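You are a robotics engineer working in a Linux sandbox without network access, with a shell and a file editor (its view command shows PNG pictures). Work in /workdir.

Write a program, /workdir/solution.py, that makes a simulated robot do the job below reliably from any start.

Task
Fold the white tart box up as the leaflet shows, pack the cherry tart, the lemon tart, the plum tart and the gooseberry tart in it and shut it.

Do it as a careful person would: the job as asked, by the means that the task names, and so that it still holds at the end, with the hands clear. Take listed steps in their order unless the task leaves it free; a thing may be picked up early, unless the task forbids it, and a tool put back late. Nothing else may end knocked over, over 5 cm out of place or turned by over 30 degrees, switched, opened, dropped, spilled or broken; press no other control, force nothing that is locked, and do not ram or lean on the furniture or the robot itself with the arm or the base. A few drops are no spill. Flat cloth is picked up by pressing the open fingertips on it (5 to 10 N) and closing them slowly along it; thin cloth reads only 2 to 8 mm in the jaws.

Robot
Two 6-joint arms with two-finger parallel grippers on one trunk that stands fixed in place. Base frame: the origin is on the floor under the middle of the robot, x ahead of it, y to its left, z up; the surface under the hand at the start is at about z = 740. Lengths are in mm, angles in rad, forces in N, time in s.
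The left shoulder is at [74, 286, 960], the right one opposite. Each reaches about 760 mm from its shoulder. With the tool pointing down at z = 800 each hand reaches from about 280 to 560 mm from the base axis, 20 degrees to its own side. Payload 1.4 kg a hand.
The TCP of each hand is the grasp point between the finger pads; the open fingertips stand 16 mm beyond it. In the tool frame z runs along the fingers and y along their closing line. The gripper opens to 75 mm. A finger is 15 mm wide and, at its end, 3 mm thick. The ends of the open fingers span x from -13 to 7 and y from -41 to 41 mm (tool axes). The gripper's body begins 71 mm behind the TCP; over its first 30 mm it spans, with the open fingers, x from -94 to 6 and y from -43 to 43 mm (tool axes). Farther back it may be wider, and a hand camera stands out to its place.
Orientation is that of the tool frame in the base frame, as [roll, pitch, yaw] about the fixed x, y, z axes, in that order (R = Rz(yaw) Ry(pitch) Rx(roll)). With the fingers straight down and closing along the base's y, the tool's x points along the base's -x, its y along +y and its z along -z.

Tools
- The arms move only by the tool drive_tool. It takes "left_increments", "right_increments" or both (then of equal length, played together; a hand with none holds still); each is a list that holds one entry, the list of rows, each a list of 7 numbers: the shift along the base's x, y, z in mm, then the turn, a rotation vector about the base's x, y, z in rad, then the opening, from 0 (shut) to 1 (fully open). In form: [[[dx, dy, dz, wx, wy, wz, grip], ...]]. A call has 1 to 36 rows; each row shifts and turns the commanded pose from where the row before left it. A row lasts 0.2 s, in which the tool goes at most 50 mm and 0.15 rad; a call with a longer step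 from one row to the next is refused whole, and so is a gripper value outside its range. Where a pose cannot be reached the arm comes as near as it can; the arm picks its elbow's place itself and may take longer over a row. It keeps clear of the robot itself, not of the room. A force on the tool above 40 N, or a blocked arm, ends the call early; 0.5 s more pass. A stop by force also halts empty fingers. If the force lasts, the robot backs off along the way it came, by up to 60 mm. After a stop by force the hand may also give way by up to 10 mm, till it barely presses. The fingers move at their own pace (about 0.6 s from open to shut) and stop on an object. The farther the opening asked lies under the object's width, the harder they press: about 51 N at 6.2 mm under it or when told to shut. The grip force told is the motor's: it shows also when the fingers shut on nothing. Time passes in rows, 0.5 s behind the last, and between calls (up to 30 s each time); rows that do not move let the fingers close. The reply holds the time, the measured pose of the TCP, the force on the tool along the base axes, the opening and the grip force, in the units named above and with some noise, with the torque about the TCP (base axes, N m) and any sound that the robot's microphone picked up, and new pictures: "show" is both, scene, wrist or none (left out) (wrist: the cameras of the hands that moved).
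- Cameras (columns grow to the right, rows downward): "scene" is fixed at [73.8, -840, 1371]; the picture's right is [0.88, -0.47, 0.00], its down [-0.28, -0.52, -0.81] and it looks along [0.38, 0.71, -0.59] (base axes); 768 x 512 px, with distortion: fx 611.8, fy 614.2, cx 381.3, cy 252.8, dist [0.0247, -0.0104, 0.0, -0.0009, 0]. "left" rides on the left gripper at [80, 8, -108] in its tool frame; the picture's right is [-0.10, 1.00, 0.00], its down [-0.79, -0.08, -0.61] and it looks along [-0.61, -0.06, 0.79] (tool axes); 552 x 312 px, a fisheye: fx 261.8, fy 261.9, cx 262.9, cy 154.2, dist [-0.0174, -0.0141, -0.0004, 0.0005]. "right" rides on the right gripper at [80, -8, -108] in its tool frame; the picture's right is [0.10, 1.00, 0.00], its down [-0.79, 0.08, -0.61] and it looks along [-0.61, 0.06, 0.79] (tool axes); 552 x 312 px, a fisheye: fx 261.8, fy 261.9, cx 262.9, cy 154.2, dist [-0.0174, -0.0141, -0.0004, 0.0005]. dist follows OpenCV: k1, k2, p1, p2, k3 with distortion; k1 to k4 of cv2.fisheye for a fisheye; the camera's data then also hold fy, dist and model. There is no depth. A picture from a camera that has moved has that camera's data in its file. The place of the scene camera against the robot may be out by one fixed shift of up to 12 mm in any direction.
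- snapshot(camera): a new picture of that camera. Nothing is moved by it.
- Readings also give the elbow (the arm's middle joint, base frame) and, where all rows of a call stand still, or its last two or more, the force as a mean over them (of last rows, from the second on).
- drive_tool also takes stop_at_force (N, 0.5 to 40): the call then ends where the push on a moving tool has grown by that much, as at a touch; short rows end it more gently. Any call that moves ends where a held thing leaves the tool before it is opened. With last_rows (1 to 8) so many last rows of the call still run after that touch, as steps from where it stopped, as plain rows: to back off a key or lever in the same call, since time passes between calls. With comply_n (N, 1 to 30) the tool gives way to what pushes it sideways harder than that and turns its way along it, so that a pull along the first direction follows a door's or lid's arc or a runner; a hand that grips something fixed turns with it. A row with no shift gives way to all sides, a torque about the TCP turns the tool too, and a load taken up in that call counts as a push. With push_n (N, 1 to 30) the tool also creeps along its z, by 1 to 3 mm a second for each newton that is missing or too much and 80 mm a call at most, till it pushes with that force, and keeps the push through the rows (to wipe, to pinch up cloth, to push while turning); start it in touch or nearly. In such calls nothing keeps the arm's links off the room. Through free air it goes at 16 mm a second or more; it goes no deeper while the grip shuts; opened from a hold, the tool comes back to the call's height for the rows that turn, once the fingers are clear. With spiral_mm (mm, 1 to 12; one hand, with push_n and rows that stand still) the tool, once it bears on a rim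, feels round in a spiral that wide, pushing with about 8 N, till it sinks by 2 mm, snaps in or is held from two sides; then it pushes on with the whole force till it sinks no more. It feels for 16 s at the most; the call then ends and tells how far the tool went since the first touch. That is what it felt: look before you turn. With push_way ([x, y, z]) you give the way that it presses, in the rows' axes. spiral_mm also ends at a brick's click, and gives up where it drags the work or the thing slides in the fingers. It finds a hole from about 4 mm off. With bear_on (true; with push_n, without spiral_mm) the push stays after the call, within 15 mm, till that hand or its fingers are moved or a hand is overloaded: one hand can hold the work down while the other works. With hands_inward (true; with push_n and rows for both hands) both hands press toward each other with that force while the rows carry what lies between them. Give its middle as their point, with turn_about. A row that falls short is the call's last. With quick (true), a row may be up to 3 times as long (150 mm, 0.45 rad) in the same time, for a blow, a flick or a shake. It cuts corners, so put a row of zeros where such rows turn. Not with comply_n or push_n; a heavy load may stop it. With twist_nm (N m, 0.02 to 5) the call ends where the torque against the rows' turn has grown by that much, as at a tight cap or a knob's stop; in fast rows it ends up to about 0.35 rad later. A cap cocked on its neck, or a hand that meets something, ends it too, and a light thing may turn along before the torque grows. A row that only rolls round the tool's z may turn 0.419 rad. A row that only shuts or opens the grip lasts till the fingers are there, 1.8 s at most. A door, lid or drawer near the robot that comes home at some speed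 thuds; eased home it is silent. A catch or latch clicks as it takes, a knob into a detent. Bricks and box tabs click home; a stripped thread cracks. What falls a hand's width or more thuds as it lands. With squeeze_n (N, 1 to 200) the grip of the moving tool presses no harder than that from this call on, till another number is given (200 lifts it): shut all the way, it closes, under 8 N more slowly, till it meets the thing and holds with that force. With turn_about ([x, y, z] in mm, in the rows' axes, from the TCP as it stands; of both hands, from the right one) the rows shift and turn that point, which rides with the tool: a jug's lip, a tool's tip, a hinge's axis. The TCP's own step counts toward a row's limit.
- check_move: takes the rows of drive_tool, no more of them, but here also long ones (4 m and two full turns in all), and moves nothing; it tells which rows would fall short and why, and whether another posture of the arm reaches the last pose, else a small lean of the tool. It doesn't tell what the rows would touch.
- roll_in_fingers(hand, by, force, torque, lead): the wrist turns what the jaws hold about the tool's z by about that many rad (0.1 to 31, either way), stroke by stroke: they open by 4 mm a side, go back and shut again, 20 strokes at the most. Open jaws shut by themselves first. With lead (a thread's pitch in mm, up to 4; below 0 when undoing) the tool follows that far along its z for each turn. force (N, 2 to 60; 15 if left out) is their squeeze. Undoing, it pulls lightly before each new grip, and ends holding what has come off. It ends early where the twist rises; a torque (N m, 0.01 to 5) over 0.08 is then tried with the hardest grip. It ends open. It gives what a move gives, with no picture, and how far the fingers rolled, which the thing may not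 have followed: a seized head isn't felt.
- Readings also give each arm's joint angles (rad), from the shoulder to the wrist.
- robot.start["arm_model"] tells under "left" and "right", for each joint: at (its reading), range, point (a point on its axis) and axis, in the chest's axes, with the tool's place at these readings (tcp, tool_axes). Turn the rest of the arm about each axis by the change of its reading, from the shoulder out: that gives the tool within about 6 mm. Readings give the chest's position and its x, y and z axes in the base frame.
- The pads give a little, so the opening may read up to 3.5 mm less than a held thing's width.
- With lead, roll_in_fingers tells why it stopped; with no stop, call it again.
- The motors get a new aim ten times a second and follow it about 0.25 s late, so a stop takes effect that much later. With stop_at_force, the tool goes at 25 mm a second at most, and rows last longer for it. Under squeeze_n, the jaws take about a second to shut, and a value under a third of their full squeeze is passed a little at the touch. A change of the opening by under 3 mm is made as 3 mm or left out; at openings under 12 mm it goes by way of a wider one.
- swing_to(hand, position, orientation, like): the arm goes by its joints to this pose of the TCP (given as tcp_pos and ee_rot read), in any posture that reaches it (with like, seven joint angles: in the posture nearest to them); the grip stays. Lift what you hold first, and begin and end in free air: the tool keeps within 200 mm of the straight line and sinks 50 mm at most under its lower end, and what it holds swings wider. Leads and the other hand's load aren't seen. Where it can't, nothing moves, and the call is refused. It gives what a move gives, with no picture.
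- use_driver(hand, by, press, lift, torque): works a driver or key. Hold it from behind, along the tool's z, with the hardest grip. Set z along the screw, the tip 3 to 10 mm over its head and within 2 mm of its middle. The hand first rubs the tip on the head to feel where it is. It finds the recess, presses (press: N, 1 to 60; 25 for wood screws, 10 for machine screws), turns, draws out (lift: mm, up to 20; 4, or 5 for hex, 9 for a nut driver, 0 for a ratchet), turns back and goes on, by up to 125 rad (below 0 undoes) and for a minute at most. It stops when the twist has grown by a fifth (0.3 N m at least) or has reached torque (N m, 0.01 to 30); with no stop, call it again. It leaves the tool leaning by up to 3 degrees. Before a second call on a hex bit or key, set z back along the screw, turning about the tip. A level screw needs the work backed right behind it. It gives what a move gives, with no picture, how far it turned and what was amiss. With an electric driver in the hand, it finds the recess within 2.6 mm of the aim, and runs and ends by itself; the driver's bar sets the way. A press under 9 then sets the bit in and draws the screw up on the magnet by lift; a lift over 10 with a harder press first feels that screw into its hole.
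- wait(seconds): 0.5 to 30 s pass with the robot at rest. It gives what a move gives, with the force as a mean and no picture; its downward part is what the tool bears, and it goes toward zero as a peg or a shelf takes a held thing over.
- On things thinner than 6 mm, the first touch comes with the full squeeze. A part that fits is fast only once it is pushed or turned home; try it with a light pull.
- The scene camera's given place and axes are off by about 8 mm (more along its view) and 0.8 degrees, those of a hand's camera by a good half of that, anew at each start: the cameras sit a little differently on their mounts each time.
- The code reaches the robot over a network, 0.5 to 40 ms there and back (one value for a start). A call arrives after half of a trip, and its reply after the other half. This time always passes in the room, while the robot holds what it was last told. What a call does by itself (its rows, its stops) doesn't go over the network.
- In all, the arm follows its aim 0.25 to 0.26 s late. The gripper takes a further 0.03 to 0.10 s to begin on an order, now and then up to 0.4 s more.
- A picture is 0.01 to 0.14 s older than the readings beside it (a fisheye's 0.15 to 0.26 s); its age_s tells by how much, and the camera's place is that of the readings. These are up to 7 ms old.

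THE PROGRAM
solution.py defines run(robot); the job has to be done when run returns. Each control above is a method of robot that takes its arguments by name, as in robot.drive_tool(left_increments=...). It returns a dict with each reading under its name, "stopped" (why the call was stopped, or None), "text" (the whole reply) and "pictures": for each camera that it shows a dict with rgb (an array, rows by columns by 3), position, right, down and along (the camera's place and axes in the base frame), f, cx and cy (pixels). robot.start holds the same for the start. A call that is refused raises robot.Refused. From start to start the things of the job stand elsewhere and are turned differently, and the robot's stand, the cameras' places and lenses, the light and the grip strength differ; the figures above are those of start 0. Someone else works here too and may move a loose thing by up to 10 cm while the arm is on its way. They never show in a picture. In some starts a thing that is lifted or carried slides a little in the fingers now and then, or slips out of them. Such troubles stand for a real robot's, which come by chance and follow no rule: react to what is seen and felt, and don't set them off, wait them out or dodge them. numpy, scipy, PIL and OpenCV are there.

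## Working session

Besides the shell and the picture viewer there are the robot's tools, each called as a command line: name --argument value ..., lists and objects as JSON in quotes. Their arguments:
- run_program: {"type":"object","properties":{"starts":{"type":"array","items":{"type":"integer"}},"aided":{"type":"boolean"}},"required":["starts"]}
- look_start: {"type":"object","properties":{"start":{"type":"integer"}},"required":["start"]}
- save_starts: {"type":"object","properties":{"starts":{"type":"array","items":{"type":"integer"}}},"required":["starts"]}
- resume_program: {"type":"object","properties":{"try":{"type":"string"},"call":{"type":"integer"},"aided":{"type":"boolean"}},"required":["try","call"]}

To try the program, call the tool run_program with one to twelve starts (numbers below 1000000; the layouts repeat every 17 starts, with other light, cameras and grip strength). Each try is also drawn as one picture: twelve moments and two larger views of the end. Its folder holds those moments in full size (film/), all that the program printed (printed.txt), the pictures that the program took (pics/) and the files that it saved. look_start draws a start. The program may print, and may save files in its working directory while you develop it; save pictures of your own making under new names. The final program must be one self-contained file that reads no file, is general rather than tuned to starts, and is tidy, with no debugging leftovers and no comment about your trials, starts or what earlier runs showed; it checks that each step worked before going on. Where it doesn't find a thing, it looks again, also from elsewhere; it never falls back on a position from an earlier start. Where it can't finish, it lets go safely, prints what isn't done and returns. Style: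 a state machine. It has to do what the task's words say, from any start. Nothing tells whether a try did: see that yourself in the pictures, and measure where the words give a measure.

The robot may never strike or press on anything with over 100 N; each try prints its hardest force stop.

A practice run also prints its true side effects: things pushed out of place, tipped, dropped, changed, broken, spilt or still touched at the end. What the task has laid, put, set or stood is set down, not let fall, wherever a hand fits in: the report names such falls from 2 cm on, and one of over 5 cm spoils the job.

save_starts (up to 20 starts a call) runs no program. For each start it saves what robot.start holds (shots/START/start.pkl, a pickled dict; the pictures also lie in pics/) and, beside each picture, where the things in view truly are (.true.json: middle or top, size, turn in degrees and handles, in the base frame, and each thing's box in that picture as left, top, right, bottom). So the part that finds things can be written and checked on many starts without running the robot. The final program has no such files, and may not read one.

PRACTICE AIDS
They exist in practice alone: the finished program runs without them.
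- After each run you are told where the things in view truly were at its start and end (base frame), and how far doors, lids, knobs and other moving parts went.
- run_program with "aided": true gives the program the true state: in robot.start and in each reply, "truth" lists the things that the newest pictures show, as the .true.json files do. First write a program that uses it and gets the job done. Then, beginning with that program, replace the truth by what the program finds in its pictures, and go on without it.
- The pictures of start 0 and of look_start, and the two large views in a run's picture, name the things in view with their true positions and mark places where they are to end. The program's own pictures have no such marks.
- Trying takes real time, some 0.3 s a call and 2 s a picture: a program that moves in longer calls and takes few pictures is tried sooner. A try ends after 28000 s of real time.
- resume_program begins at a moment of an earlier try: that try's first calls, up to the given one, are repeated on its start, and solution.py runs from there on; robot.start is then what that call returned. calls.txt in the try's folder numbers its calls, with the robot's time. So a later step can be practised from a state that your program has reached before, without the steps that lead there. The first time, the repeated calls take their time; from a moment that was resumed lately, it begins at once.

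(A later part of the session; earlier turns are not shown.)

```bash
cd /workdir/w; ls; wc -l src/*.py; python lg.py 111
```

```text
__pycache__
base.py
blank.png
build.py
cm.py
coll.pkl
d1.txt
d2.txt
dev.py
devrun.py
dr.py
dry.py
dry2.py
e1.py
e2.py
ed.py
f0.txt
f1.txt
f2.py
feas.py
feas2.py
fitc.py
fitc2.out
fitc2.py
fitc3.py
fm.py
fr.py
fw.py
fw2.py
fw3.py
geo.py
harness.py
harness_old.py
hist.py
kin.py
leaf.png
lg.py
m.png
m1.png
m2.png
mont.py
o1.txt
o2.txt
ops.py
ops2.py
ov.py
p1.py
p2.py
p3.py
pnp.pkl
pr.py
q1.pkl
q1.py
q2.py
sol.py
src
src_old1
src_old2
src_old3
src_old4
src_old5
src_old6
src_old7
t1.py
t10.py
t11.py
t12.py
t13.py
t14.py
t15.py
t16.py
t17.py
t18.py
t2.py
t20.py
t21.py
t22.py
t23.py
t3.py
t4.py
t5.py
t6.py
t7.py
t8.py
t9.py
top.py
tr.py
ts.py
ts2.py
vis.py
x1.py
x10.py
x11.py
x12.py
x13.py
x14.py
x14_092.pkl
x14_093.pkl
x15.py
x16.py
x17.py
x2.py
x20.py
x21.py
x22.py
x23.py
x24.py
x25.py
x26.py
x27.py
x28.py
x29.py
x3.py
x30.py
x31.py
x32.py
x33.py
x4.py
x5.py
x6.py
x7.py
x8.py
x9.py
   229 src/a_arm.py
   499 src/b_see.py
   116 src/b_table.py
   121 src/c_move.py
   507 src/d_plan.py
   259 src/e_job.py
   603 src/f_steps.py
  2334 total
111_start105 find S1*5 MOVE*2 REFIND FS*7 NS*4 ear*4 in*7 MOVE fr lock FW*5 NW*5 fl*4 ba lid pack*4 shut*3 minq 0.58
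   [S1] #79 >> row 20 (right hand): the held thing left the tool
   [MOVE] #134 l FAIL0.45 d(-3 +11 +1.0)
   [MOVE] #134 l FAIL0.42 d(-3 -9 +1.0)
   [MOVE] UPSET in look < carry_carton < move_carton < advance
   [in] #408 l q0.71 d(+1 +11 +1.1) ri=16/3! in=20/33!
   [in] #419 l q0.75 d(+1 +12 +1.1) ri=29/7! in=54/74!
   ... 9 more
    [('C', '(-32 -41 z12)'), ('L', '(32 24 z12)'), ('P', '(32 -38 z12)'), ('G', '(-36 27 z12)')]
    The box is folded, packed and shut.
111_start108 find S1*5 MOVE TARTS MOVE*2 FS NS*5 ear*4 in*5 fr REFIND fr lock*3 FW*4 NW*4 fl*4 ba lid pack*4 shut*3 REFIND shut REFIND shut REFIND shut REFIND shut REFIND shut REFIND shut REFIND shut REFIND shut REFIND shut REFIND shut REFIND shut REFIND shut minq 0.44
   [MOVE] UPSET in spot_tart < _ < <lambda> < pick_up
   [in] #333 l q0.72 d(+3 +2 +0.8) ri=15/3! in=14/25!
   [in] #344 l q0.77 d(+4 +1 +0.2) ri=24/5! in=17/34!
   [in] #354 l q0.76 d(+4 +3 +0.6) ri=61/7! in=19/74!
   [fr] #361 r q0.72 d(+5 +3 +1.0) fr=-0/3 in=19/72!
   [fr] #368 l FAIL0.38 d(+5 +3 +1.0) ri=61/8! in=19/72!
   ... 89 more
    [('C', '(-34 -40 z12)'), ('L', '(32 23 z12)'), ('P', '(34 -39 z12)'), ('G', '(-33 24 z12)')]
    Stopped: could not shut the lid. 
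111_start111 find S1*5 MOVE*2 FS*6 NS*2 ear*4 in*6 fr REFIND fr lock FW*4 NW*5 fl*4 ba lid pack*4 shut*3 minq 0.57
   [in] #341 l q0.80 d(+16 +7 +1.4) ri=10/3! in=3/7
   [in] #352 l q0.79 d(+16 +7 +0.7) ri=16/2! in=4/15!
   [in] #363 l q0.68 d(+15 +8 +0.8) ri=28/3! in=6/30!
   [in] #372 l q0.71 d(+16 +7 +1.3) ri=78/9! in=7/78!
   [fr] #386 l FAIL0.35 d(+17 +9 +1.7) ri=78/9! in=7/77!
   [fr] #386 l FAIL0.47 d(+28 -0 +1.7) ri=78/9! in=7/77!
   ... 11 more
    [('C', '(-32 26 z12)'), ('L', '(32 28 z12)'), ('P', '(30 -35 z12)'), ('G', '(-34 -37 z12)')]
    The box is folded, packed and shut.
111_start112 find S1*5 MOVE FS*6 NS*2 ear*4 in*5 fr lock FW*4 NW*4 fl*5 ba lid pack*5 shut*3 minq 0.58
   [find] #28 l FAIL0.05 d(-15 +8 +2.6)
   [S1] #94 >> row 20 (left hand): the arm was blocked
   [FW] #457 >> row 14 (right hand): the arm was blocked
   [lid] #599 >>  the left forearm leant on something, up to 7 N
   [lid] #601 >>  the left forearm leant on something, up to 5 N
   [shut] #847 r q0.82/0.33/0.82 d(-13 +9 +1.8) ba=87/88 li=86/86 fl=91/78!
   ... 1 more
    [('C', '(30 -39 z12)'), ('L', '(33 22 z12)'), ('P', '(-34 -38 z12)'), ('G', '(-35 26 z12)')]
    The box is folded, packed and shut.
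111_start113 find S1*4 MOVE FS*6 NS*2 ear*2 MOVE ear*2 in*8 MOVE fr REFIND fr lock FW*4 NW*3 MOVE NW REFIND NW fl*4 ba lid pack*3 REFIND PUT pack shut*3 minq 0.38
   [FS] #111 >> row 18 (left hand): the arm was blocked 
   [FS] #124 >> row 13 (left hand): the arm was blocked 
   [FS] #140 >> row 14 (left hand): the arm was blocked 
   [FS] #154 >> row 20 (left hand): the arm was blocked
   [ear] #245 l FAIL0.42 d(+41 +8 -5.7) FS=72/81! FFE=90/85
   [in] #334 l q0.69 d(+7 +6 +0.6) ri=0/2 in=9/3 FS=81/74!
   ... 25 more
    [('C', '(36 30 z12)'), ('L', '(-31 -35 z12)'), ('P', '(-34 28 z12)'), ('G', '(35 -38 z12)')]
    The box is folded, packed and shut.
111_start115 find S1*4 FS NS*4 ear*4 in*7 MOVE*2 fr lock FW*4 NW*5 fl*4 ba lid pack*4 shut*3 minq 0.53
   [S1] #71 >> row 13 (left hand): the held thing left the tool
   [fr] #378 l q0.66/0.67/0.42 d(+3 -7 -1.1) fr=28/28 ri=-1/6! in=66/57!
   [lock] #385 r q0.61 d(+5 -6 -0.9) ri=-1/6! in=66/57!
   [lock] #392 l q0.69 d(+3 -9 -0.9) ri=-1/7! in=66/57! NS=91/92
   [FW] #458 r q0.59 d(+5 -10 -0.9) FW=94/86!
   [NW] #462 r q0.64 d(+6 -8 -1.2) in=92/99 FW=94/85!
   ... 3 more
    [('C', '(-36 27 z12)'), ('L', '(34 25 z12)'), ('P', '(-33 -40 z12)'), ('G', '(29 -37 z12)')]
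    The box is folded, packed and shut.
111_start116 find S1*4 MOVE*2 FS*5 NS*3 ear*10 minq 0.64
   [ear] #311 l q0.73 d(-4 -5 -0.7) NFE=91/3!
   [ear] #325 l q0.76 d(-4 -6 -0.7) NFE=91/3!
   [ear] UPSET in grip_card < lead < fold_ear < advance
   [ear] #361 l q0.71 d(-4 -5 -0.6) NFE=91/3!
   [ear] #375 l q0.76 d(-4 -6 -0.6) NFE=91/3!
   [ear] UPSET in grip_card < lead < fold_ear < advance
   ... 3 more
    Stopped: could not fold in the near front ear. 
111_start117 find S1*4 MOVE FS NS*5 ear*4 in*4 fr lock FW*5 NW*4 fl*4 ba lid pack*4 shut*3 minq 0.51
   [lock] #336 l q0.79 d(-1 -10 -1.0) ri=-1/5 in=67/59! NS=91/92
   [lock] #361 >> row 4 (left hand): the held thing left the tool
   [lock] #372 l q0.88 d(+0 -11 -1.5) fr=89/89 ri=89/81! in=91/99! FS=89/89
   [FW] #396 >> row 19 (right hand): the arm was blocked 
   [FW] #409 >> row 22 (right hand): the arm was blocked 
   [fl] #467 r q0.85 d(+2 -10 -0.8) ri=88/81!
   ... 21 more
    [('C', '(31 27 z12)'), ('L', '(-33 27 z12)'), ('P', '(-33 -38 z12)'), ('G', '(35 -37 z12)')]
    The box is folded, packed and shut.
111_start118 find S1*5 MOVE*2 FS*5 NS ear*4 in*8 MOVE fr lock FW*5 NW*4 fl*6 ba lid pack*4 shut*3 minq 0.57
   [in] #338 l q0.72 d(-2 -12 -2.1) ri=-2/4 in=16/4!
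   [fr] #420 l q0.68/0.67/0.68 d(-2 -8 -1.6) fr=28/27 ri=-0/6 in=64/56! NS=79/81
   [lock] #427 r q0.64 d(-3 -8 -1.7) ri=-0/6 in=64/56! NW=?/3
   [lock] #437 l q0.68 d(-2 -9 -1.8) ri=-0/7! in=64/56! NS=92/92
   [FW] #492 >> row 15 (right hand): the arm was blocked 
   [FW] #506 >> row 21 (right hand): the arm was blocked
   ... 1 more
    [('C', '(27 24 z12)'), ('L', '(-34 -37 z12)'), ('P', '(36 -37 z12)'), ('G', '(-37 29 z12)')]
    The box is folded, packed and shut.
111_start119 find S1*21 MOVE FS*5 NS ear*4 in*5 fr REFIND MOVE fr lock FW*6 NW*4 fl*4 ba lid pack*5 shut*3 minq 0.54
   [S1] #60 >> row 10 (right hand): the force on the tool passed its limit at 41 N (the readings are from after the stop)
   [S1] #73 >> row 6 (right hand): the force on the tool passed its limit at 42 N (the readings are from after the stop)
   [S1] #84 >> row 7 (right hand): the force on the tool passed its limit at 42 N (the readings are from after the stop)
   [S1] #99 >> row 11 (right hand): the force on the tool passed its limit at 42 N (the readings are from after the stop)
   [S1] #111 >> row 10 (right hand): the force on the tool passed its limit at 42 N (the readings are from after the stop)
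   [S1] #124 >> row 9 (right hand): the force on the tool passed its limit at 43 N (the readings are from after the stop)
   ... 14 more
    [('C', '(34 -42 z12)'), ('L', '(31 27 z12)'), ('P', '(-31 -40 z12)'), ('G', '(-34 21 z12)')]
    The box is folded, packed and shut.
111_start129 find S1*5 MOVE FS*5 NS ear*4 in*6 MOVE in*3 fr REFIND fr lock FW*5 NW*2 REFIND minq 0.37
   [in] #295 l q0.72 d(-16 +8 +1.7) ri=14/2! in=5/15!
   [in] #306 l q0.69 d(-16 +8 +1.5) ri=22/4! in=5/22! FS=82/83
   [in] #315 l q0.69 d(-18 +8 +1.8) ri=24/4! in=5/25!
   [in] #326 l FAIL0.09 d(-46 +28 -1.2) ri=24/4! in=6/37!
   [in] #326 l q0.69 d(-12 +9 +1.9) ri=24/4! in=6/24!
   [in] UPSET in look < crease < advance
   ... 29 more
    Stopped: the carton is not to be seen. 
111_start130 find S1*4 MOVE FS*7 NS*2 ear*4 in*8 MOVE fr lock FW*4 NW*4 fl*6 ba lid pack*4 shut*3 minq 0.56
   [FS] #109 >> row 18 (left hand): the arm was blocked 
   [FS] #121 >> row 18 (left hand): the arm was blocked 
   [FS] #135 >> row 13 (left hand): the arm was blocked 
   [FS] #150 >> row 14 (left hand): the arm was blocked 
   [FS] #162 >> row 20 (left hand): the held thing left the tool
   [fr] #437 l q0.70/0.70/0.71 d(+8 +9 +1.5) fr=29/28 ri=1/7 in=63/55!
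   ... 19 more
    [('C', '(30 28 z12)'), ('L', '(34 -39 z12)'), ('P', '(-33 27 z12)'), ('G', '(-32 -38 z12)')]
    The box is folded, packed and shut.
```

```bash
cd /workdir/w; cat src/f_steps.py
```

```text
# ---------------------------------------------------------------- the steps

DRAG_SHARE = 0.6
TOUCH = 2.3
LOCKED = {'front': (90, 2), 'rim': (81, 2), 'inner': (99, 2), 'near side': (89, 2), 'far side': (89, 2),
          'near front ear': (90, 2), 'far front ear': (90, 2)}
SPRUNG = [{'front': (front, 6), 'rim': (rim, 3), 'inner': (inner, 6)}
          for front in (18, 34, 52) for rim, inner in ((3, 33), (5, 58), (36, 72))]
TUCKED = {'back': (87, 2), 'lid': (85, 4), 'flap': (93, 3)}
OPEN_LIDS = [{'back': (back, 7), 'lid': (lid, 7), 'flap': (flap, 8)}
             for back in (28, 44, 60, 75) for lid in (14, 30, 46, 62) for flap in (50, 78)]


class Folder(Worker):
    """The steps of the job. Each makes one attempt, and tells whether the step is seen to be done."""

    def __init__(self, robot):
        super().__init__(robot)
        self.goal = None
        self.bite, self.bitten, self.topped_up = None, Counter(), Counter()
        self.presses = self.lid_presses = 0
        self.tucked = False
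        self.grasp_pitch = 0

    def find_things(self):
        box = self.box
        self.survey(200, 44)
        for hand, v in (('right', -150), ('left', 20)):
            self.park(other(hand))
            for yaw, height in ((25, 110), (-15, 60)):
                way = Way(box.at(-30, v, height), box.R @ ori(yaw * self.arms[hand].side, 10), OPEN)
                self.go({hand: self.above(hand, way, height)})
                box.see_carton(hand, self.view(hand))
        self.find_tarts(chart=True)
        nearest = np.clip(self.table.edge + 88, 369, 416)
        self.goal = min((vec(nearest + x, y, TABLE) for x in range(0, 34, 11) for y in range(-25, 36, 15)), key=self.drawback)
        return True

    def needs_drag(self, goal):
        """The blank is still flat, and lies too far off for a side to be raised."""
        origin = self.box.origin
        return (not handles(self.box) and np.linalg.norm((goal - origin)[:2]) > 45
                and (origin[0] > 495 or self.cramped or self.bitten.total() > 8))

    def sweep(self, goal):
        """The carton's edges on its way to a place, where it stands square to the robot. A drag does not turn it."""
        box, unturned = self.box, DRAG_SHARE * self.needs_drag(goal)
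        return np.array([box.moved(k * (goal - box.origin), -np.interp(k, (unturned, 1), (0, box.yaw))).marks()
                         for k in np.linspace(0, 1, 12)])

    def in_the_way(self, goal):
        sweep = self.sweep(goal)
        away = lambda foot: np.linalg.norm(sweep - foot, axis=2).min(1) - TART_RADIUS
        return [name for name, foot in self.table.tarts.items()
                if not self.in_carton(foot) and (away(foot)[-1] < 30 or away(foot)[2:].min() < 8)]

    def drawback(self, goal):
        """What speaks against working at a place: the arms' reach, the leaflet and the tarts."""
        return (abs(goal[0] - 380) / 15 + max(0, goal[0] - 402) / 5 + abs(goal[1] - 5) / 30 + len(self.in_the_way(goal))
                + max(0, 50 - self.table.from_leaflet(self.sweep(goal)[-1]).min()) / 8)

    def misplaced(self):
        if not handles(self.box):
            return self.needs_drag(self.goal)
        off = np.linalg.norm((self.goal - self.box.origin)[:2]) + 2.5 * abs(self.box.yaw)
        return off > (8 if self.cramped else 42) or bool(self.cramped and self.in_the_way(self.goal))

    def grip_card(self, plan, ways, **pace):
        """Shuts the jaws on a panel. If there is none between them, the folds that it hangs on are in doubt."""
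        hand, box = plan.hand, self.box
        self.settle({hand: plan.near})
        self.follow({hand: ways}, squeeze_n=CARD_SQUEEZE, **pace)
        if plan.panel and not 1 < self.arms[hand].opening < 8:
            self.follow({hand: [plan.near] * 3 + [plan.hover]}, step=12)
            for fold in FOLDS:
                if fold.index in PANELS[plan.panel].chain and not (self.locked() and fold.name in LOCKED):
                    box.expect(fold.name, box[fold.name], 10, (max(box[fold.name] - 45, 0), 105))
            raise Upset

    def lead(self, plan, seconds):
        """Takes a panel in the jaws, leads it on, and holds it there till its crease has set."""
        self.grip_card(plan, plan.take)
        self.follow({plan.hand: plan.work}, step=10)
        self.robot.wait(seconds=seconds)
        self.release(plan)

    def move_carton(self):
        """Sets aside a tart that is in the way or, once none is, slides the carton to its place."""
        for name in self.in_the_way(self.goal)[:1]:
            return self.move_tart(name, self.asides)
        return self.carry_carton() if handles(self.box) else self.drag_blank()

    def drag_blank(self):
        box = self.box
        shift = DRAG_SHARE * (self.goal - box.origin) * (1, 1, 0)
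        plan = self.choose(drags(box, shift))
        hand = plan.hand
        self.park(other(hand))
        self.go({hand: plan.hover._replace(opening=OPEN)})
        self.look(hand)
        plan = Drag(box, shift, *plan.variant)
        self.grip_card(plan, plan.take, step=6)
        self.push_along(hand, plan.work, 11)
        box.origin = box.origin + shift - self.arms[hand].shortfall(plan.work[-1])[0] * (1, 1, 0)
        self.release(plan)
        box.loosen(shift=10, yaw=4)
        self.cramped = False
        self.look(hand)

    def carry_carton(self):
        box = self.box
        plan = self.choose(carries(box, self.goal))
        hand = plan.hand
        self.park(other(hand))
        self.go({hand: plan.hover})
        self.look(hand)
        plan = Carry(box, self.goal, *plan.variant)
        self.follow({hand: [plan.hover, blend(plan.near, plan.hover, 0.6)]})
        self.grip_card(plan, plan.take)
        self.follow({hand: plan.work}, step=10, twist=0.04)
        self.settle({hand: plan.work[-1]})
        self.release(plan, 15)
        box.origin, box.R = self.goal + (box.origin[2] - TABLE) * Z, turn(Z, -box.yaw) @ box.R
        box.loosen(shift=8, yaw=4, folds=1)
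        self.cramped = False
        self.look(hand)

    def crease(self, names, wanted):
        """Bites a panel over, unless it already stands up by itself.

        A bite that gains nothing gives way to another, and a panel that stays just short is let be in the end.
        """
        box, plan = self.box, self.bite
        plan = Bite(box, plan.name, *plan.variant) if plan and plan.name in names else None
        fresh = lambda plan: self.bitten[plan.attempt] < 3 or self.cramped
        if not plan or self.room(plan) < 12 or not fresh(plan):
            plan = self.choose(filter(fresh, group) for group in bites(box, [plan.name] if plan else names))
        self.bite, name, hand = plan, plan.name, plan.hand
        self.park(other(hand))
        self.go({hand: plan.hover})
        self.look(hand)
        start = reach_and_bend(box, name)[1]
        if start > wanted - 2 * self.topped_up[name, wanted]:
            return True
        plan = Bite(box, name, *plan.variant)
        if self.room(plan) < 0 or not fresh(plan):
            return False
        self.bitten[plan.attempt] += 1
        self.topped_up[name, wanted] += start > wanted - 8
        self.follow({hand: [plan.hover]})
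        self.settle({hand: plan.near})
        bent = self.follow({hand: plan.land}, step=8) and self.follow({hand: plan.work}, step=8, squeeze_n=plan.squeeze)
        if bent and (plan.reached > 120 or name == 'rim'):
            self.robot.wait(seconds=25)
        if not (bent and self.follow({hand: plan.leave}, step=10, squeeze_n=200)):
            self.back_off({hand: plan.leave[-1]})
        box.loosen(shift=5, yaw=2, folds=0.5)
        rest = max(start, rest_angle(plan.reached))
        if name == 'rim':
            box.expect('rim', 0.1 * rest, 3)
            box.expect('inner', 0.9 * rest, 8, (-3, 0.9 * rest + 18))
        else:
            box.expect(name, rest, 10, (max(start - 27, 0), rest + 18))
        return False

    def raise_side(self, name):
        return self.box[name] > 78 and not self.box.ranges or self.crease([name], 78)

    @contextlib.contextmanager
    def team_up(self, helpers, groups):
        """One hand presses the carton down, and the other comes to where its work begins."""
        box, (hold, plan) = self.box, self.choose_pair(helpers, groups)
        self.park(plan.hand)
        self.go({hold.hand: hold.hover})
        self.look(hold.hand)
        hold, stood = type(hold)(box, *hold.variant), {name: box[name] for name in hold.touched}
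        self.follow({hold.hand: [hold.hover, blend(hold.near, hold.hover, 0.55)]})
        self.grip_card(hold, hold.take, step=6, twist=0.05)
        for name in stood:
            box.expect(name, 90, 2)
        try:
            self.go({plan.hand: plan.hover})
            yield hold, plan
        finally:
            self.release(hold, 15)
            box.loosen(shift=3, yaw=1.5, folds=1)
            for name, angle in stood.items():
                box.expect(name, angle, 3)

    def fold_ear(self, name):
        box = self.box
        if box[name] > 80 and not box.ranges:
            return True
        places = {'left': (40, 112, 170), 'right': (-40, -120, -230)}
        with self.team_up(lambda hand: holds(box, hand, places[hand]), ear_twists(box, name)) as (_, plan):
            hand = plan.hand
            self.look(hand)
            plan = EarTwist(box, name, *plan.variant)
            self.follow({hand: [plan.hover, plan.near._replace(at=plan.near.at + 30 * Z)]})
            self.lead(plan, 20)
        box.expect(name, 85, 10, (0, 110))
        self.look(hand)
        self.topped_up[name] += 1
        return box[name] > 83 - 3 * self.topped_up[name]

    def lift(self, wall, places):
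        """Raises a wall by a panel that hangs on it."""
        box = self.box
        with self.team_up(lambda hand: holds(box, hand, places, 15), lifts(box, wall)) as (_, plan):
            hand = plan.hand
            self.look(hand)
            plan = Lift(box, wall, *plan.variant)
            self.follow({hand: [plan.hover, blend(plan.near, plan.hover, 0.55)]})
            self.lead(plan, 15)
        return plan

    def raise_front(self):
        box = self.box
        if box['front'] < 20:
            rest, inner = self.lift('front', (-30, -50)).rest, box['inner']
            box.guesses = [{'front': (front, 4), 'rim': (box['rim'], 2), 'inner': (bent, 6)} for front, bent in (
                (rest, min(inner, 0.4 * inner + 32)), (rest / 2, inner), (box['front'], inner))]
            self.view_front()
        return box['front'] >= 20

    def view_front(self):
        """Looks at the front wall from outside and above, where its three folds can be told apart."""
        box = self.box
        self.park('right')
        self.go({'left': self.above('left', Way(box.at(-50, 185, 0), box.R @ turn(X, -42) @ ori(0, -5), OPEN), 100)})
        self.look('left')

    def crease_back(self):
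        box = self.box
        if box['back'] < 10:
            plan = self.lift('back', (20, 35))
            wing = plan.panel
            box.expect('back', plan.rest, 8, (0, 48))
            box.expect(wing, box[wing], 8, (box[wing] - 24, box[wing] + 9))
            self.look(plan.hand)
        return box['back'] >= 10

    def lock_front(self):
        """The side that leans out more is held upright, which gives the front wall a firm stop."""
        box = self.box
        if self.locked():
            return True
        sides = [name for name in SIDES if box[name] < min(box[side] for side in SIDES) + 1.5]
        with self.team_up(lambda hand: braces(box, sides, hand), wall_rolls(box)) as (brace, plan):
            hand = plan.hand
            self.look(hand)
            plan = WallRoll(box, *plan.variant)
            if not (self.roll_wall(plan) and self.follow({brace.hand: [brace.ease]}) and self.press_tabs(plan)):
                self.open_up(hand)
                self.back_off({hand: plan.leave[-1]})
        if self.clicks > 1:
            box.guesses = [LOCKED]
            self.look(hand)
        else:
            box.guesses = [LOCKED] + SPRUNG
            self.view_front()
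        return self.locked()

    def locked(self):
        """The front wall stands by itself, and its tabs have clicked or will go no deeper."""
        return self.box['front'] > 80 and (self.clicks > 1 or self.presses > 2)

    def roll_wall(self, plan):
        """Rolls the inner wall down and pinches it, again and again until the hand has sunk right over the wall."""
        hand = plan.hand
        if plan.stand:
            self.clicks = self.presses = 0
        self.follow({hand: [plan.hover._replace(opening=45)] * 2})
        self.settle({hand: plan.near})
        going = self.push_along(hand, plan.stand, 12, squeeze_n=CARD_SQUEEZE)
        for first in (0, 1, 1, 1):
            going = going and self.push_along(hand, plan.roll[first:], 18) and self.insist({hand: plan.pinch}, step=8)
            if self.arms[hand].shortfall(plan.pinch[0])[0][2] > -9:
                break
        return going

    def press_tabs(self, plan):
        """Presses on the rim while the jaws ease their hold on the walls, until both tabs have clicked."""
        hand = plan.hand
        self.presses += 1
        going = self.insist({hand: plan.tilt}, step=8, twist=0.06)
        for way in plan.press:
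            if going and self.clicks < 2:
                going = self.insist({hand: [way] * 5})
        return going and self.insist({hand: plan.tilt[:1]}) and self.insist({hand: plan.leave}, step=12, squeeze_n=200)

    def raise_lid(self):
        box = self.box
        if box['back'] > 34:
            return True
        leaning = lambda hand: [hold for hold in holds(box, hand, (45,), 15) if abs(hold.variant[4]) > 20]
        with self.team_up(leaning, lid_pushes(box, False)) as (_, plan):
            plan = LidPush(box, False, *plan.variant)
            self.follow({plan.hand: [plan.hover, plan.near] + plan.work + [plan.home]}, step=12)
            self.robot.wait(seconds=25)
            self.release(plan, 15)
        box.guesses = [{'back': (back, 7), 'lid': (15, 8)} for back in (44, 54, 32, 18)]
        self.park(plan.hand)
        self.view_inside()
        return box['back'] > 34

    def view_inside(self):
        self.park('right')
        self.go({'left': self.above('left', Way(self.box.at(10, 30, 0), self.box.R @ ori(-60, 0), OPEN), 135)})
        self.count_packed('left', self.look('left'))

    def asides(self, name, arm, pitch):
        """Ways to set a tart down on bare table, off the carton's path and apart from the other tarts."""
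        foot, spots = self.table.tarts[name], self.table.free_spots(50)[::7]
        others = [at for key, at in self.table.tarts.items() if key != name] + [arm.root]
        spots = spots[(cdist(spots, self.sweep(self.goal)[:, ::4].reshape(-1, 3)).min(1) > TART_RADIUS + 55)
                      & (cdist(spots, others).min(1) > 105)]
        reach = np.linalg.norm((spots - arm.root)[:, :2], axis=1)
        cost = np.linalg.norm(spots - foot, axis=1) + 2 * np.maximum(np.abs(reach - 400 - 1.5 * pitch) - 50, 0)
        return [plan for spot in spots[np.argsort(cost)[:30:6]] for plan in grasps(spot, name, arm, pitch, OPEN, (0,))]

    def slots(self, name, arm, pitch):
        """Ways to set a tart down in a slot that no other tart is in."""
        others = [foot for key, foot in self.table.feet().items() if key != name] + [arm.root]
        feet = [foot for foot in map(self.box.at, SLOTS) if cdist([foot], others).min() > 2 * TART_RADIUS + 1]
        return [plan for foot in feet for plan in boxed_grasps(self.box, foot, name, arm, pitch)]

    def tart_moves(self, name, places):
        """Pairs of a grasp and a way to set the tart down, with the hand as upright as its reach allows.

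        A tart that takes a very slanted hand is only brought nearer.
        """
        foot = self.table.tarts[name]
        arm = self.arms['left' if foot[1] > self.box.origin[1] else 'right']
        for pitch in (5, 18, -12, 30, 40, 50, 58):
            takes = self.ranked(boxed_grasps(self.box, foot, name, arm, pitch) if self.in_carton(foot)
                                else grasps(foot, name, arm, pitch, OPEN))
            puts = self.ranked((places if pitch < 45 else self.asides)(name, arm, pitch)) if takes else []
            yield [(min(takes[0][0], room), (takes[0][1], put)) for room, put in puts[:1]]

    def move_tart(self, name, places):
        take, put = self.accept(self.tart_moves(name, places), 14)
        if self.pick_up(take):
            self.set_down(put)

    def pick_up(self, take):
        """Lifts a tart, unless it turns out to stand elsewhere or higher than it was thought to.

        Fingertips that touch the table would stick and then shut with a jerk, so such a grasp is given up.
        """
        name, hand, arm, tarts = take.tart, take.hand, self.arms[take.hand], self.table.tarts
        self.park(other(hand))
        self.go({hand: take.hover})
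        if self.spot_tart(hand, name) > 25:
            return None
        take = type(take)(tarts[name], *take.variant)
        self.settle({hand: take.near})
        if take.variant[3] < 35 and self.spot_tart(hand, name) > 12:
            return None
        take = type(take)(tarts[name], *take.variant)
        self.follow({hand: [take.near]})
        self.settle({hand: take.down})
        if arm.borne < TOUCH:
            self.follow({hand: [arm.here()._replace(opening=0)] * 12}, squeeze_n=TART_SQUEEZE)
        if arm.borne >= TOUCH:
            tarts[name] = take.foot + np.clip(2.5 - arm.shortfall(take.down)[0][2], 2.5, 7) * Z
            self.follow({hand: [arm.here()._replace(opening=take.down.opening)] * 4 + [take.near]})
            return None
        arm.holding, self.grasp_pitch = name, take.variant[3]
        del tarts[name]
        self.check_grip(arm)
        self.follow({hand: [take.down._replace(at=take.down.at + 25 * Z)]}, step=12)
        return take

    def let_down(self, hand, way):
        """Eases the held tart onto what is under it, and opens the jaws."""
        arm = self.arms[hand]
        self.check_grip(arm)
        self.settle({hand: way._replace(at=way.at + 6 * Z)})
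        self.follow({hand: [way] * 3}, step=3)
        if np.linalg.norm(arm.shortfall(way)[0]) > 12:
            raise Upset
        arm.holding = None
        self.follow({hand: [way] * 4})

    def check_grip(self, arm):
        """Waits for the jaws to come to rest on the tart; upsets the step if it is not between them."""
        for _ in range(5):
            if 36 < arm.opening < 56 and arm.grip > 0.7:
                return
            self.follow({arm.name: [arm.here()] * 5})
        self.dropped[arm.holding], arm.holding = arm.tcp * (1, 1, 0) + TABLE * Z, None
        self.follow({arm.name: [arm.here()._replace(opening=OPEN)] * 4})
        raise Upset

    def set_down(self, put):
        box, name, hand, arm = self.box, put.tart, put.hand, self.arms[put.hand]
        boxed, spot = self.in_carton(put.foot), (put.foot - box.origin) @ box.R
        self.park(other(hand))
        self.check_grip(arm)
        over = put.hover if boxed else put.near
        self.carry(hand, over)
        self.check_grip(arm)
        self.go({hand: over})
        view = self.look(hand) if boxed else self.view(hand)
        put = Grasp(box.at(spot) if boxed else put.foot, *put.variant, self.grip_point(hand, view))
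        self.follow({hand: [put.hover if boxed else put.near]})
        self.settle({hand: put.near})
        self.let_down(hand, put.down)
        self.follow({hand: [put.near, put.hover]}, step=15)
        self.table.tarts[name] = put.foot
        if boxed:
            self.view_inside()
        else:
            self.spot_tart(hand, name)

    def grip_point(self, hand, view):
        """Where the middle of the held tart's top is in the tool's frame."""
        arm = self.arms[hand]
        tcp, R = arm.forward(arm.true_joints())[:2]
        foot, score = self.table.match(hand, view, arm.holding, tcp + R @ GRIP - TART_HEIGHT * Z, 24)
        slid = (foot + TART_HEIGHT * Z - tcp) @ R - GRIP
        return GRIP + unit(slid) * max(0, np.linalg.norm(slid) - 4) * (score > 0.5)

    def flip_places(self, name, arm, pitch):
        """Ways to set a tart down where the hand has room to lean both ways."""
        spots = self.table.free_spots(50)[::19]
        spots = spots[np.argsort(np.linalg.norm(spots - vec(370, 440 * arm.side, TABLE), axis=1))[:8]]
        return [plan for spot in spots for plan in grasps(spot, name, arm, pitch, OPEN, (0,))]

    def turn_over(self, name):
        """Sets a tart that lies face down on its base again, after taking it to where there is room for that."""
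        free = self.table.free_spots(38)
        options = self.ranked(plan for plan in flips(self.table.tarts[name], name)
                              if cdist([plan.landing], free).min() < 2 * CELL)
        if not options or options[0][0] < 10 - 5 * self.topped_up[name]:
            self.topped_up[name] += 1
            return self.move_tart(name, self.flip_places)
        plan = self.pick_up(options[0][1])
        if plan:
            self.follow({plan.hand: plan.tip}, twist=0.08)
            self.let_down(plan.hand, plan.on_edge)
            self.follow({plan.hand: [plan.on_edge] * 5 + [plan.leave]}, step=15)

    def pack(self):
        """Sees to one more tart: first one that stands askew in the carton, then the farthest, last one face down."""
        tarts, upturned = self.table.tarts, self.table.upturned
        reach = lambda foot: min(np.linalg.norm(foot - arm.root) for arm in self.arms.values())
        name = max(tarts, key=lambda name: (name not in upturned, self.in_carton(tarts[name]), reach(tarts[name])),
                   default=None)
        if name in upturned:
            self.turn_over(name)
        elif name:
            self.move_tart(name, self.slots)
        return len(self.table.packed) == len(FILLINGS)

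    def lid_down(self):
        return self.box['back'] + self.box['lid'] > 160

    def shut(self):
        """Sees from behind how the lid stands; tucks it in if it is open, and else presses it home."""
        box = self.box
        box.guesses = [{}] + [TUCKED] * self.tucked + OPEN_LIDS
        self.park('left')
        self.go({'right': self.lookout('right', *box.at(20, -250, 0)[:2], -10, 0)})
        self.look('right')
        self.park('right')
        return self.press_lid() if self.lid_down() else self.tuck_lid()

    def tuck_lid(self):
        box = self.box
        stop, push = self.choose_pair(lambda hand: stops(box, hand), lid_pushes(box, True))
        tuck = self.choose(tucks(box))
        self.go({stop.hand: stop.hover})
        self.look(stop.hand)
        stop, push, tuck = Stop(box, *stop.variant), LidPush(box, True, *push.variant), Tuck(box, *tuck.variant)
        self.follow({stop.hand: [stop.hover, stop.near]})
        self.settle({stop.hand: stop.press})
        self.go({push.hand: push.hover})
        going = (self.follow({push.hand: [push.near] + push.work[:4]}, step=12)
                 and self.push_along(push.hand, push.work[4:] + [push.home], 7))
        self.release(stop, 20)
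        if going:
            self.swing({tuck.hand: tuck.hover._replace(at=tuck.hover.at + 50 * box.R @ Y)})
            self.follow({tuck.hand: [tuck.hover]})
            self.settle({tuck.hand: tuck.near})
            backing = lambda way: push.home._replace(force=box.R @ Y * max(0, -way.force @ box.R @ Y - 1))
            all(self.follow({tuck.hand: [way], push.hand: [backing(way)]}, step=6) for way in tuck.work)
        self.release(push, 15)
        if going:
            self.release(tuck)
        self.follow({h: [self.above(h, arm.here(), 230)] for h, arm in self.arms.items()})
        box.loosen(shift=6, yaw=2, folds=1)
        self.tucked, self.lid_presses = True, 0

    def press_lid(self):
        """Presses the lid till it is seen to lie level; a tart that shows means that it is not down after all."""
        box = self.box
        plan = self.choose(lid_presses(box))
        self.go({plan.hand: plan.hover})
        box.guesses = [{'back': (88, 1.5), 'lid': (lid, 3), 'flap': (180 - lid, 3)} for lid in (84, 89, 94)]
        view = self.look(plan.hand)
        if any(self.table.match(plan.hand, view, name, box.at(0, 0, CARD), 75)[1] > 0.4 for name in FILLINGS):
            self.tucked = False
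            box.expect('lid', 15, 20)
            return False
        if self.lid_presses and box['back'] + box['lid'] > 179 - 2 * self.lid_presses and box.fit > SURE_FIT:
            return True
        plan = LidPress(box, *plan.variant)
        self.follow({plan.hand: [plan.hover, plan.near]})
        self.push_along(plan.hand, plan.work, 12)
        self.robot.wait(seconds=25)
        self.release(plan)
        box.loosen(shift=2, yaw=1)
        self.lid_presses += 1


# ---------------------------------------------------------------- the state machine

# The main line of states: what each is to do, the step with its arguments, and how often it may be tried.
STATES = [('find the things', Folder.find_things, (), 2),
          ('raise a side', Folder.crease, (SIDES, 50), 30),
          *[('raise the ' + name, Folder.raise_side, (name,), 30) for name in SIDES],
          *[('fold in the ' + name, Folder.fold_ear, (name,), 6) for name in EARS],
          ('crease the inner wall', Folder.crease, (['rim'], 58), 30),
          ('raise the front wall', Folder.raise_front, (), 6),
          ('lock the front wall', Folder.lock_front, (), 6),
          *[('fold the ' + name, Folder.crease, ([name], 83), 30) for name in WINGS],
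          ('fold the flap', Folder.crease, (['flap'], 45), 30),
          ('crease the back wall', Folder.crease_back, (), 6),
          ('raise the lid', Folder.raise_lid, (), 5),
          ('pack the tarts', Folder.pack, (), 36),
          ('shut the lid', Folder.shut, (), 14)]
DETOURS = {'find the carton again': 30, 'put the tart down': 8, 'find the tarts': 9, 'bring the carton within reach': 20}


class Job(Folder):
    """Goes through STATES in their order, by way of a detour whenever the carton or a tart is out of place."""

    def __init__(self, robot):
        super().__init__(robot)
        self.stage = 0
        self.tries = Counter()

    def next_state(self):
        carrying = [arm for arm in self.arms.values() if arm.holding]
        if self.stage and not self.carton_seen:
            return 'find the carton again', Job.survey, (140, 28)
        if carrying:
            return 'put the tart down', Job.put_down, (carrying[0],)
        if self.stage and len(self.table.feet()) < len(FILLINGS):
            return 'find the tarts', Job.seek_tarts, ()
        if self.stage and not (self.box.ranges or self.lid_down()) and self.misplaced():
            return 'bring the carton within reach', Job.move_carton, ()
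        return STATES[self.stage][:3]

    def seek_tarts(self):
        if self.box['back'] > 34:
            self.view_inside()
        if len(self.table.feet()) < len(FILLINGS):
            self.find_tarts()

    def put_down(self, arm, anywhere=False):
        """Sets down a tart that is still in the hand: in the carton if that can be done, or else on the table."""
        pitch = self.grasp_pitch
        self.table.tarts[arm.holding] = arm.tcp * (1, 1, 0) + TABLE * Z
        anywhere |= self.box['back'] < 34 or arm.holding in self.table.upturned or self.tries['put the tart down'] > 3
        groups = [self.slots, self.asides][anywhere:]
        put = self.choose(places(arm.holding, arm, pitch) for places in groups)
        del self.table.tarts[arm.holding]
        self.set_down(put)

    def advance(self):
        name, step, arguments = self.next_state()
        self.tries[name] += 1
        if self.tries[name] > DETOURS.get(name, STATES[self.stage][3]):
            raise Trouble('could not ' + name)
        try:
            if step(self, *arguments) and name not in DETOURS:
                self.stage, self.cramped = self.stage + 1, False
        except Upset:
            self.withdraw()
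        self.unmoved &= step is Job.survey

    def work(self):
        try:
            while self.stage < len(STATES):
                self.advance()
            print('The box is folded, packed and shut.')
        except (Trouble, self.robot.Refused) as trouble:
            print('Stopped: %s. Not done: %s.' % (trouble, ', '.join(state[0] for state in STATES[self.stage:])))
        self.withdraw()
        for hand, arm in self.arms.items():
            with contextlib.suppress(Upset):
                if arm.holding:
                    self.put_down(arm, anywhere=True)
            self.park(hand)


def run(robot):
    Job(robot).work()
```

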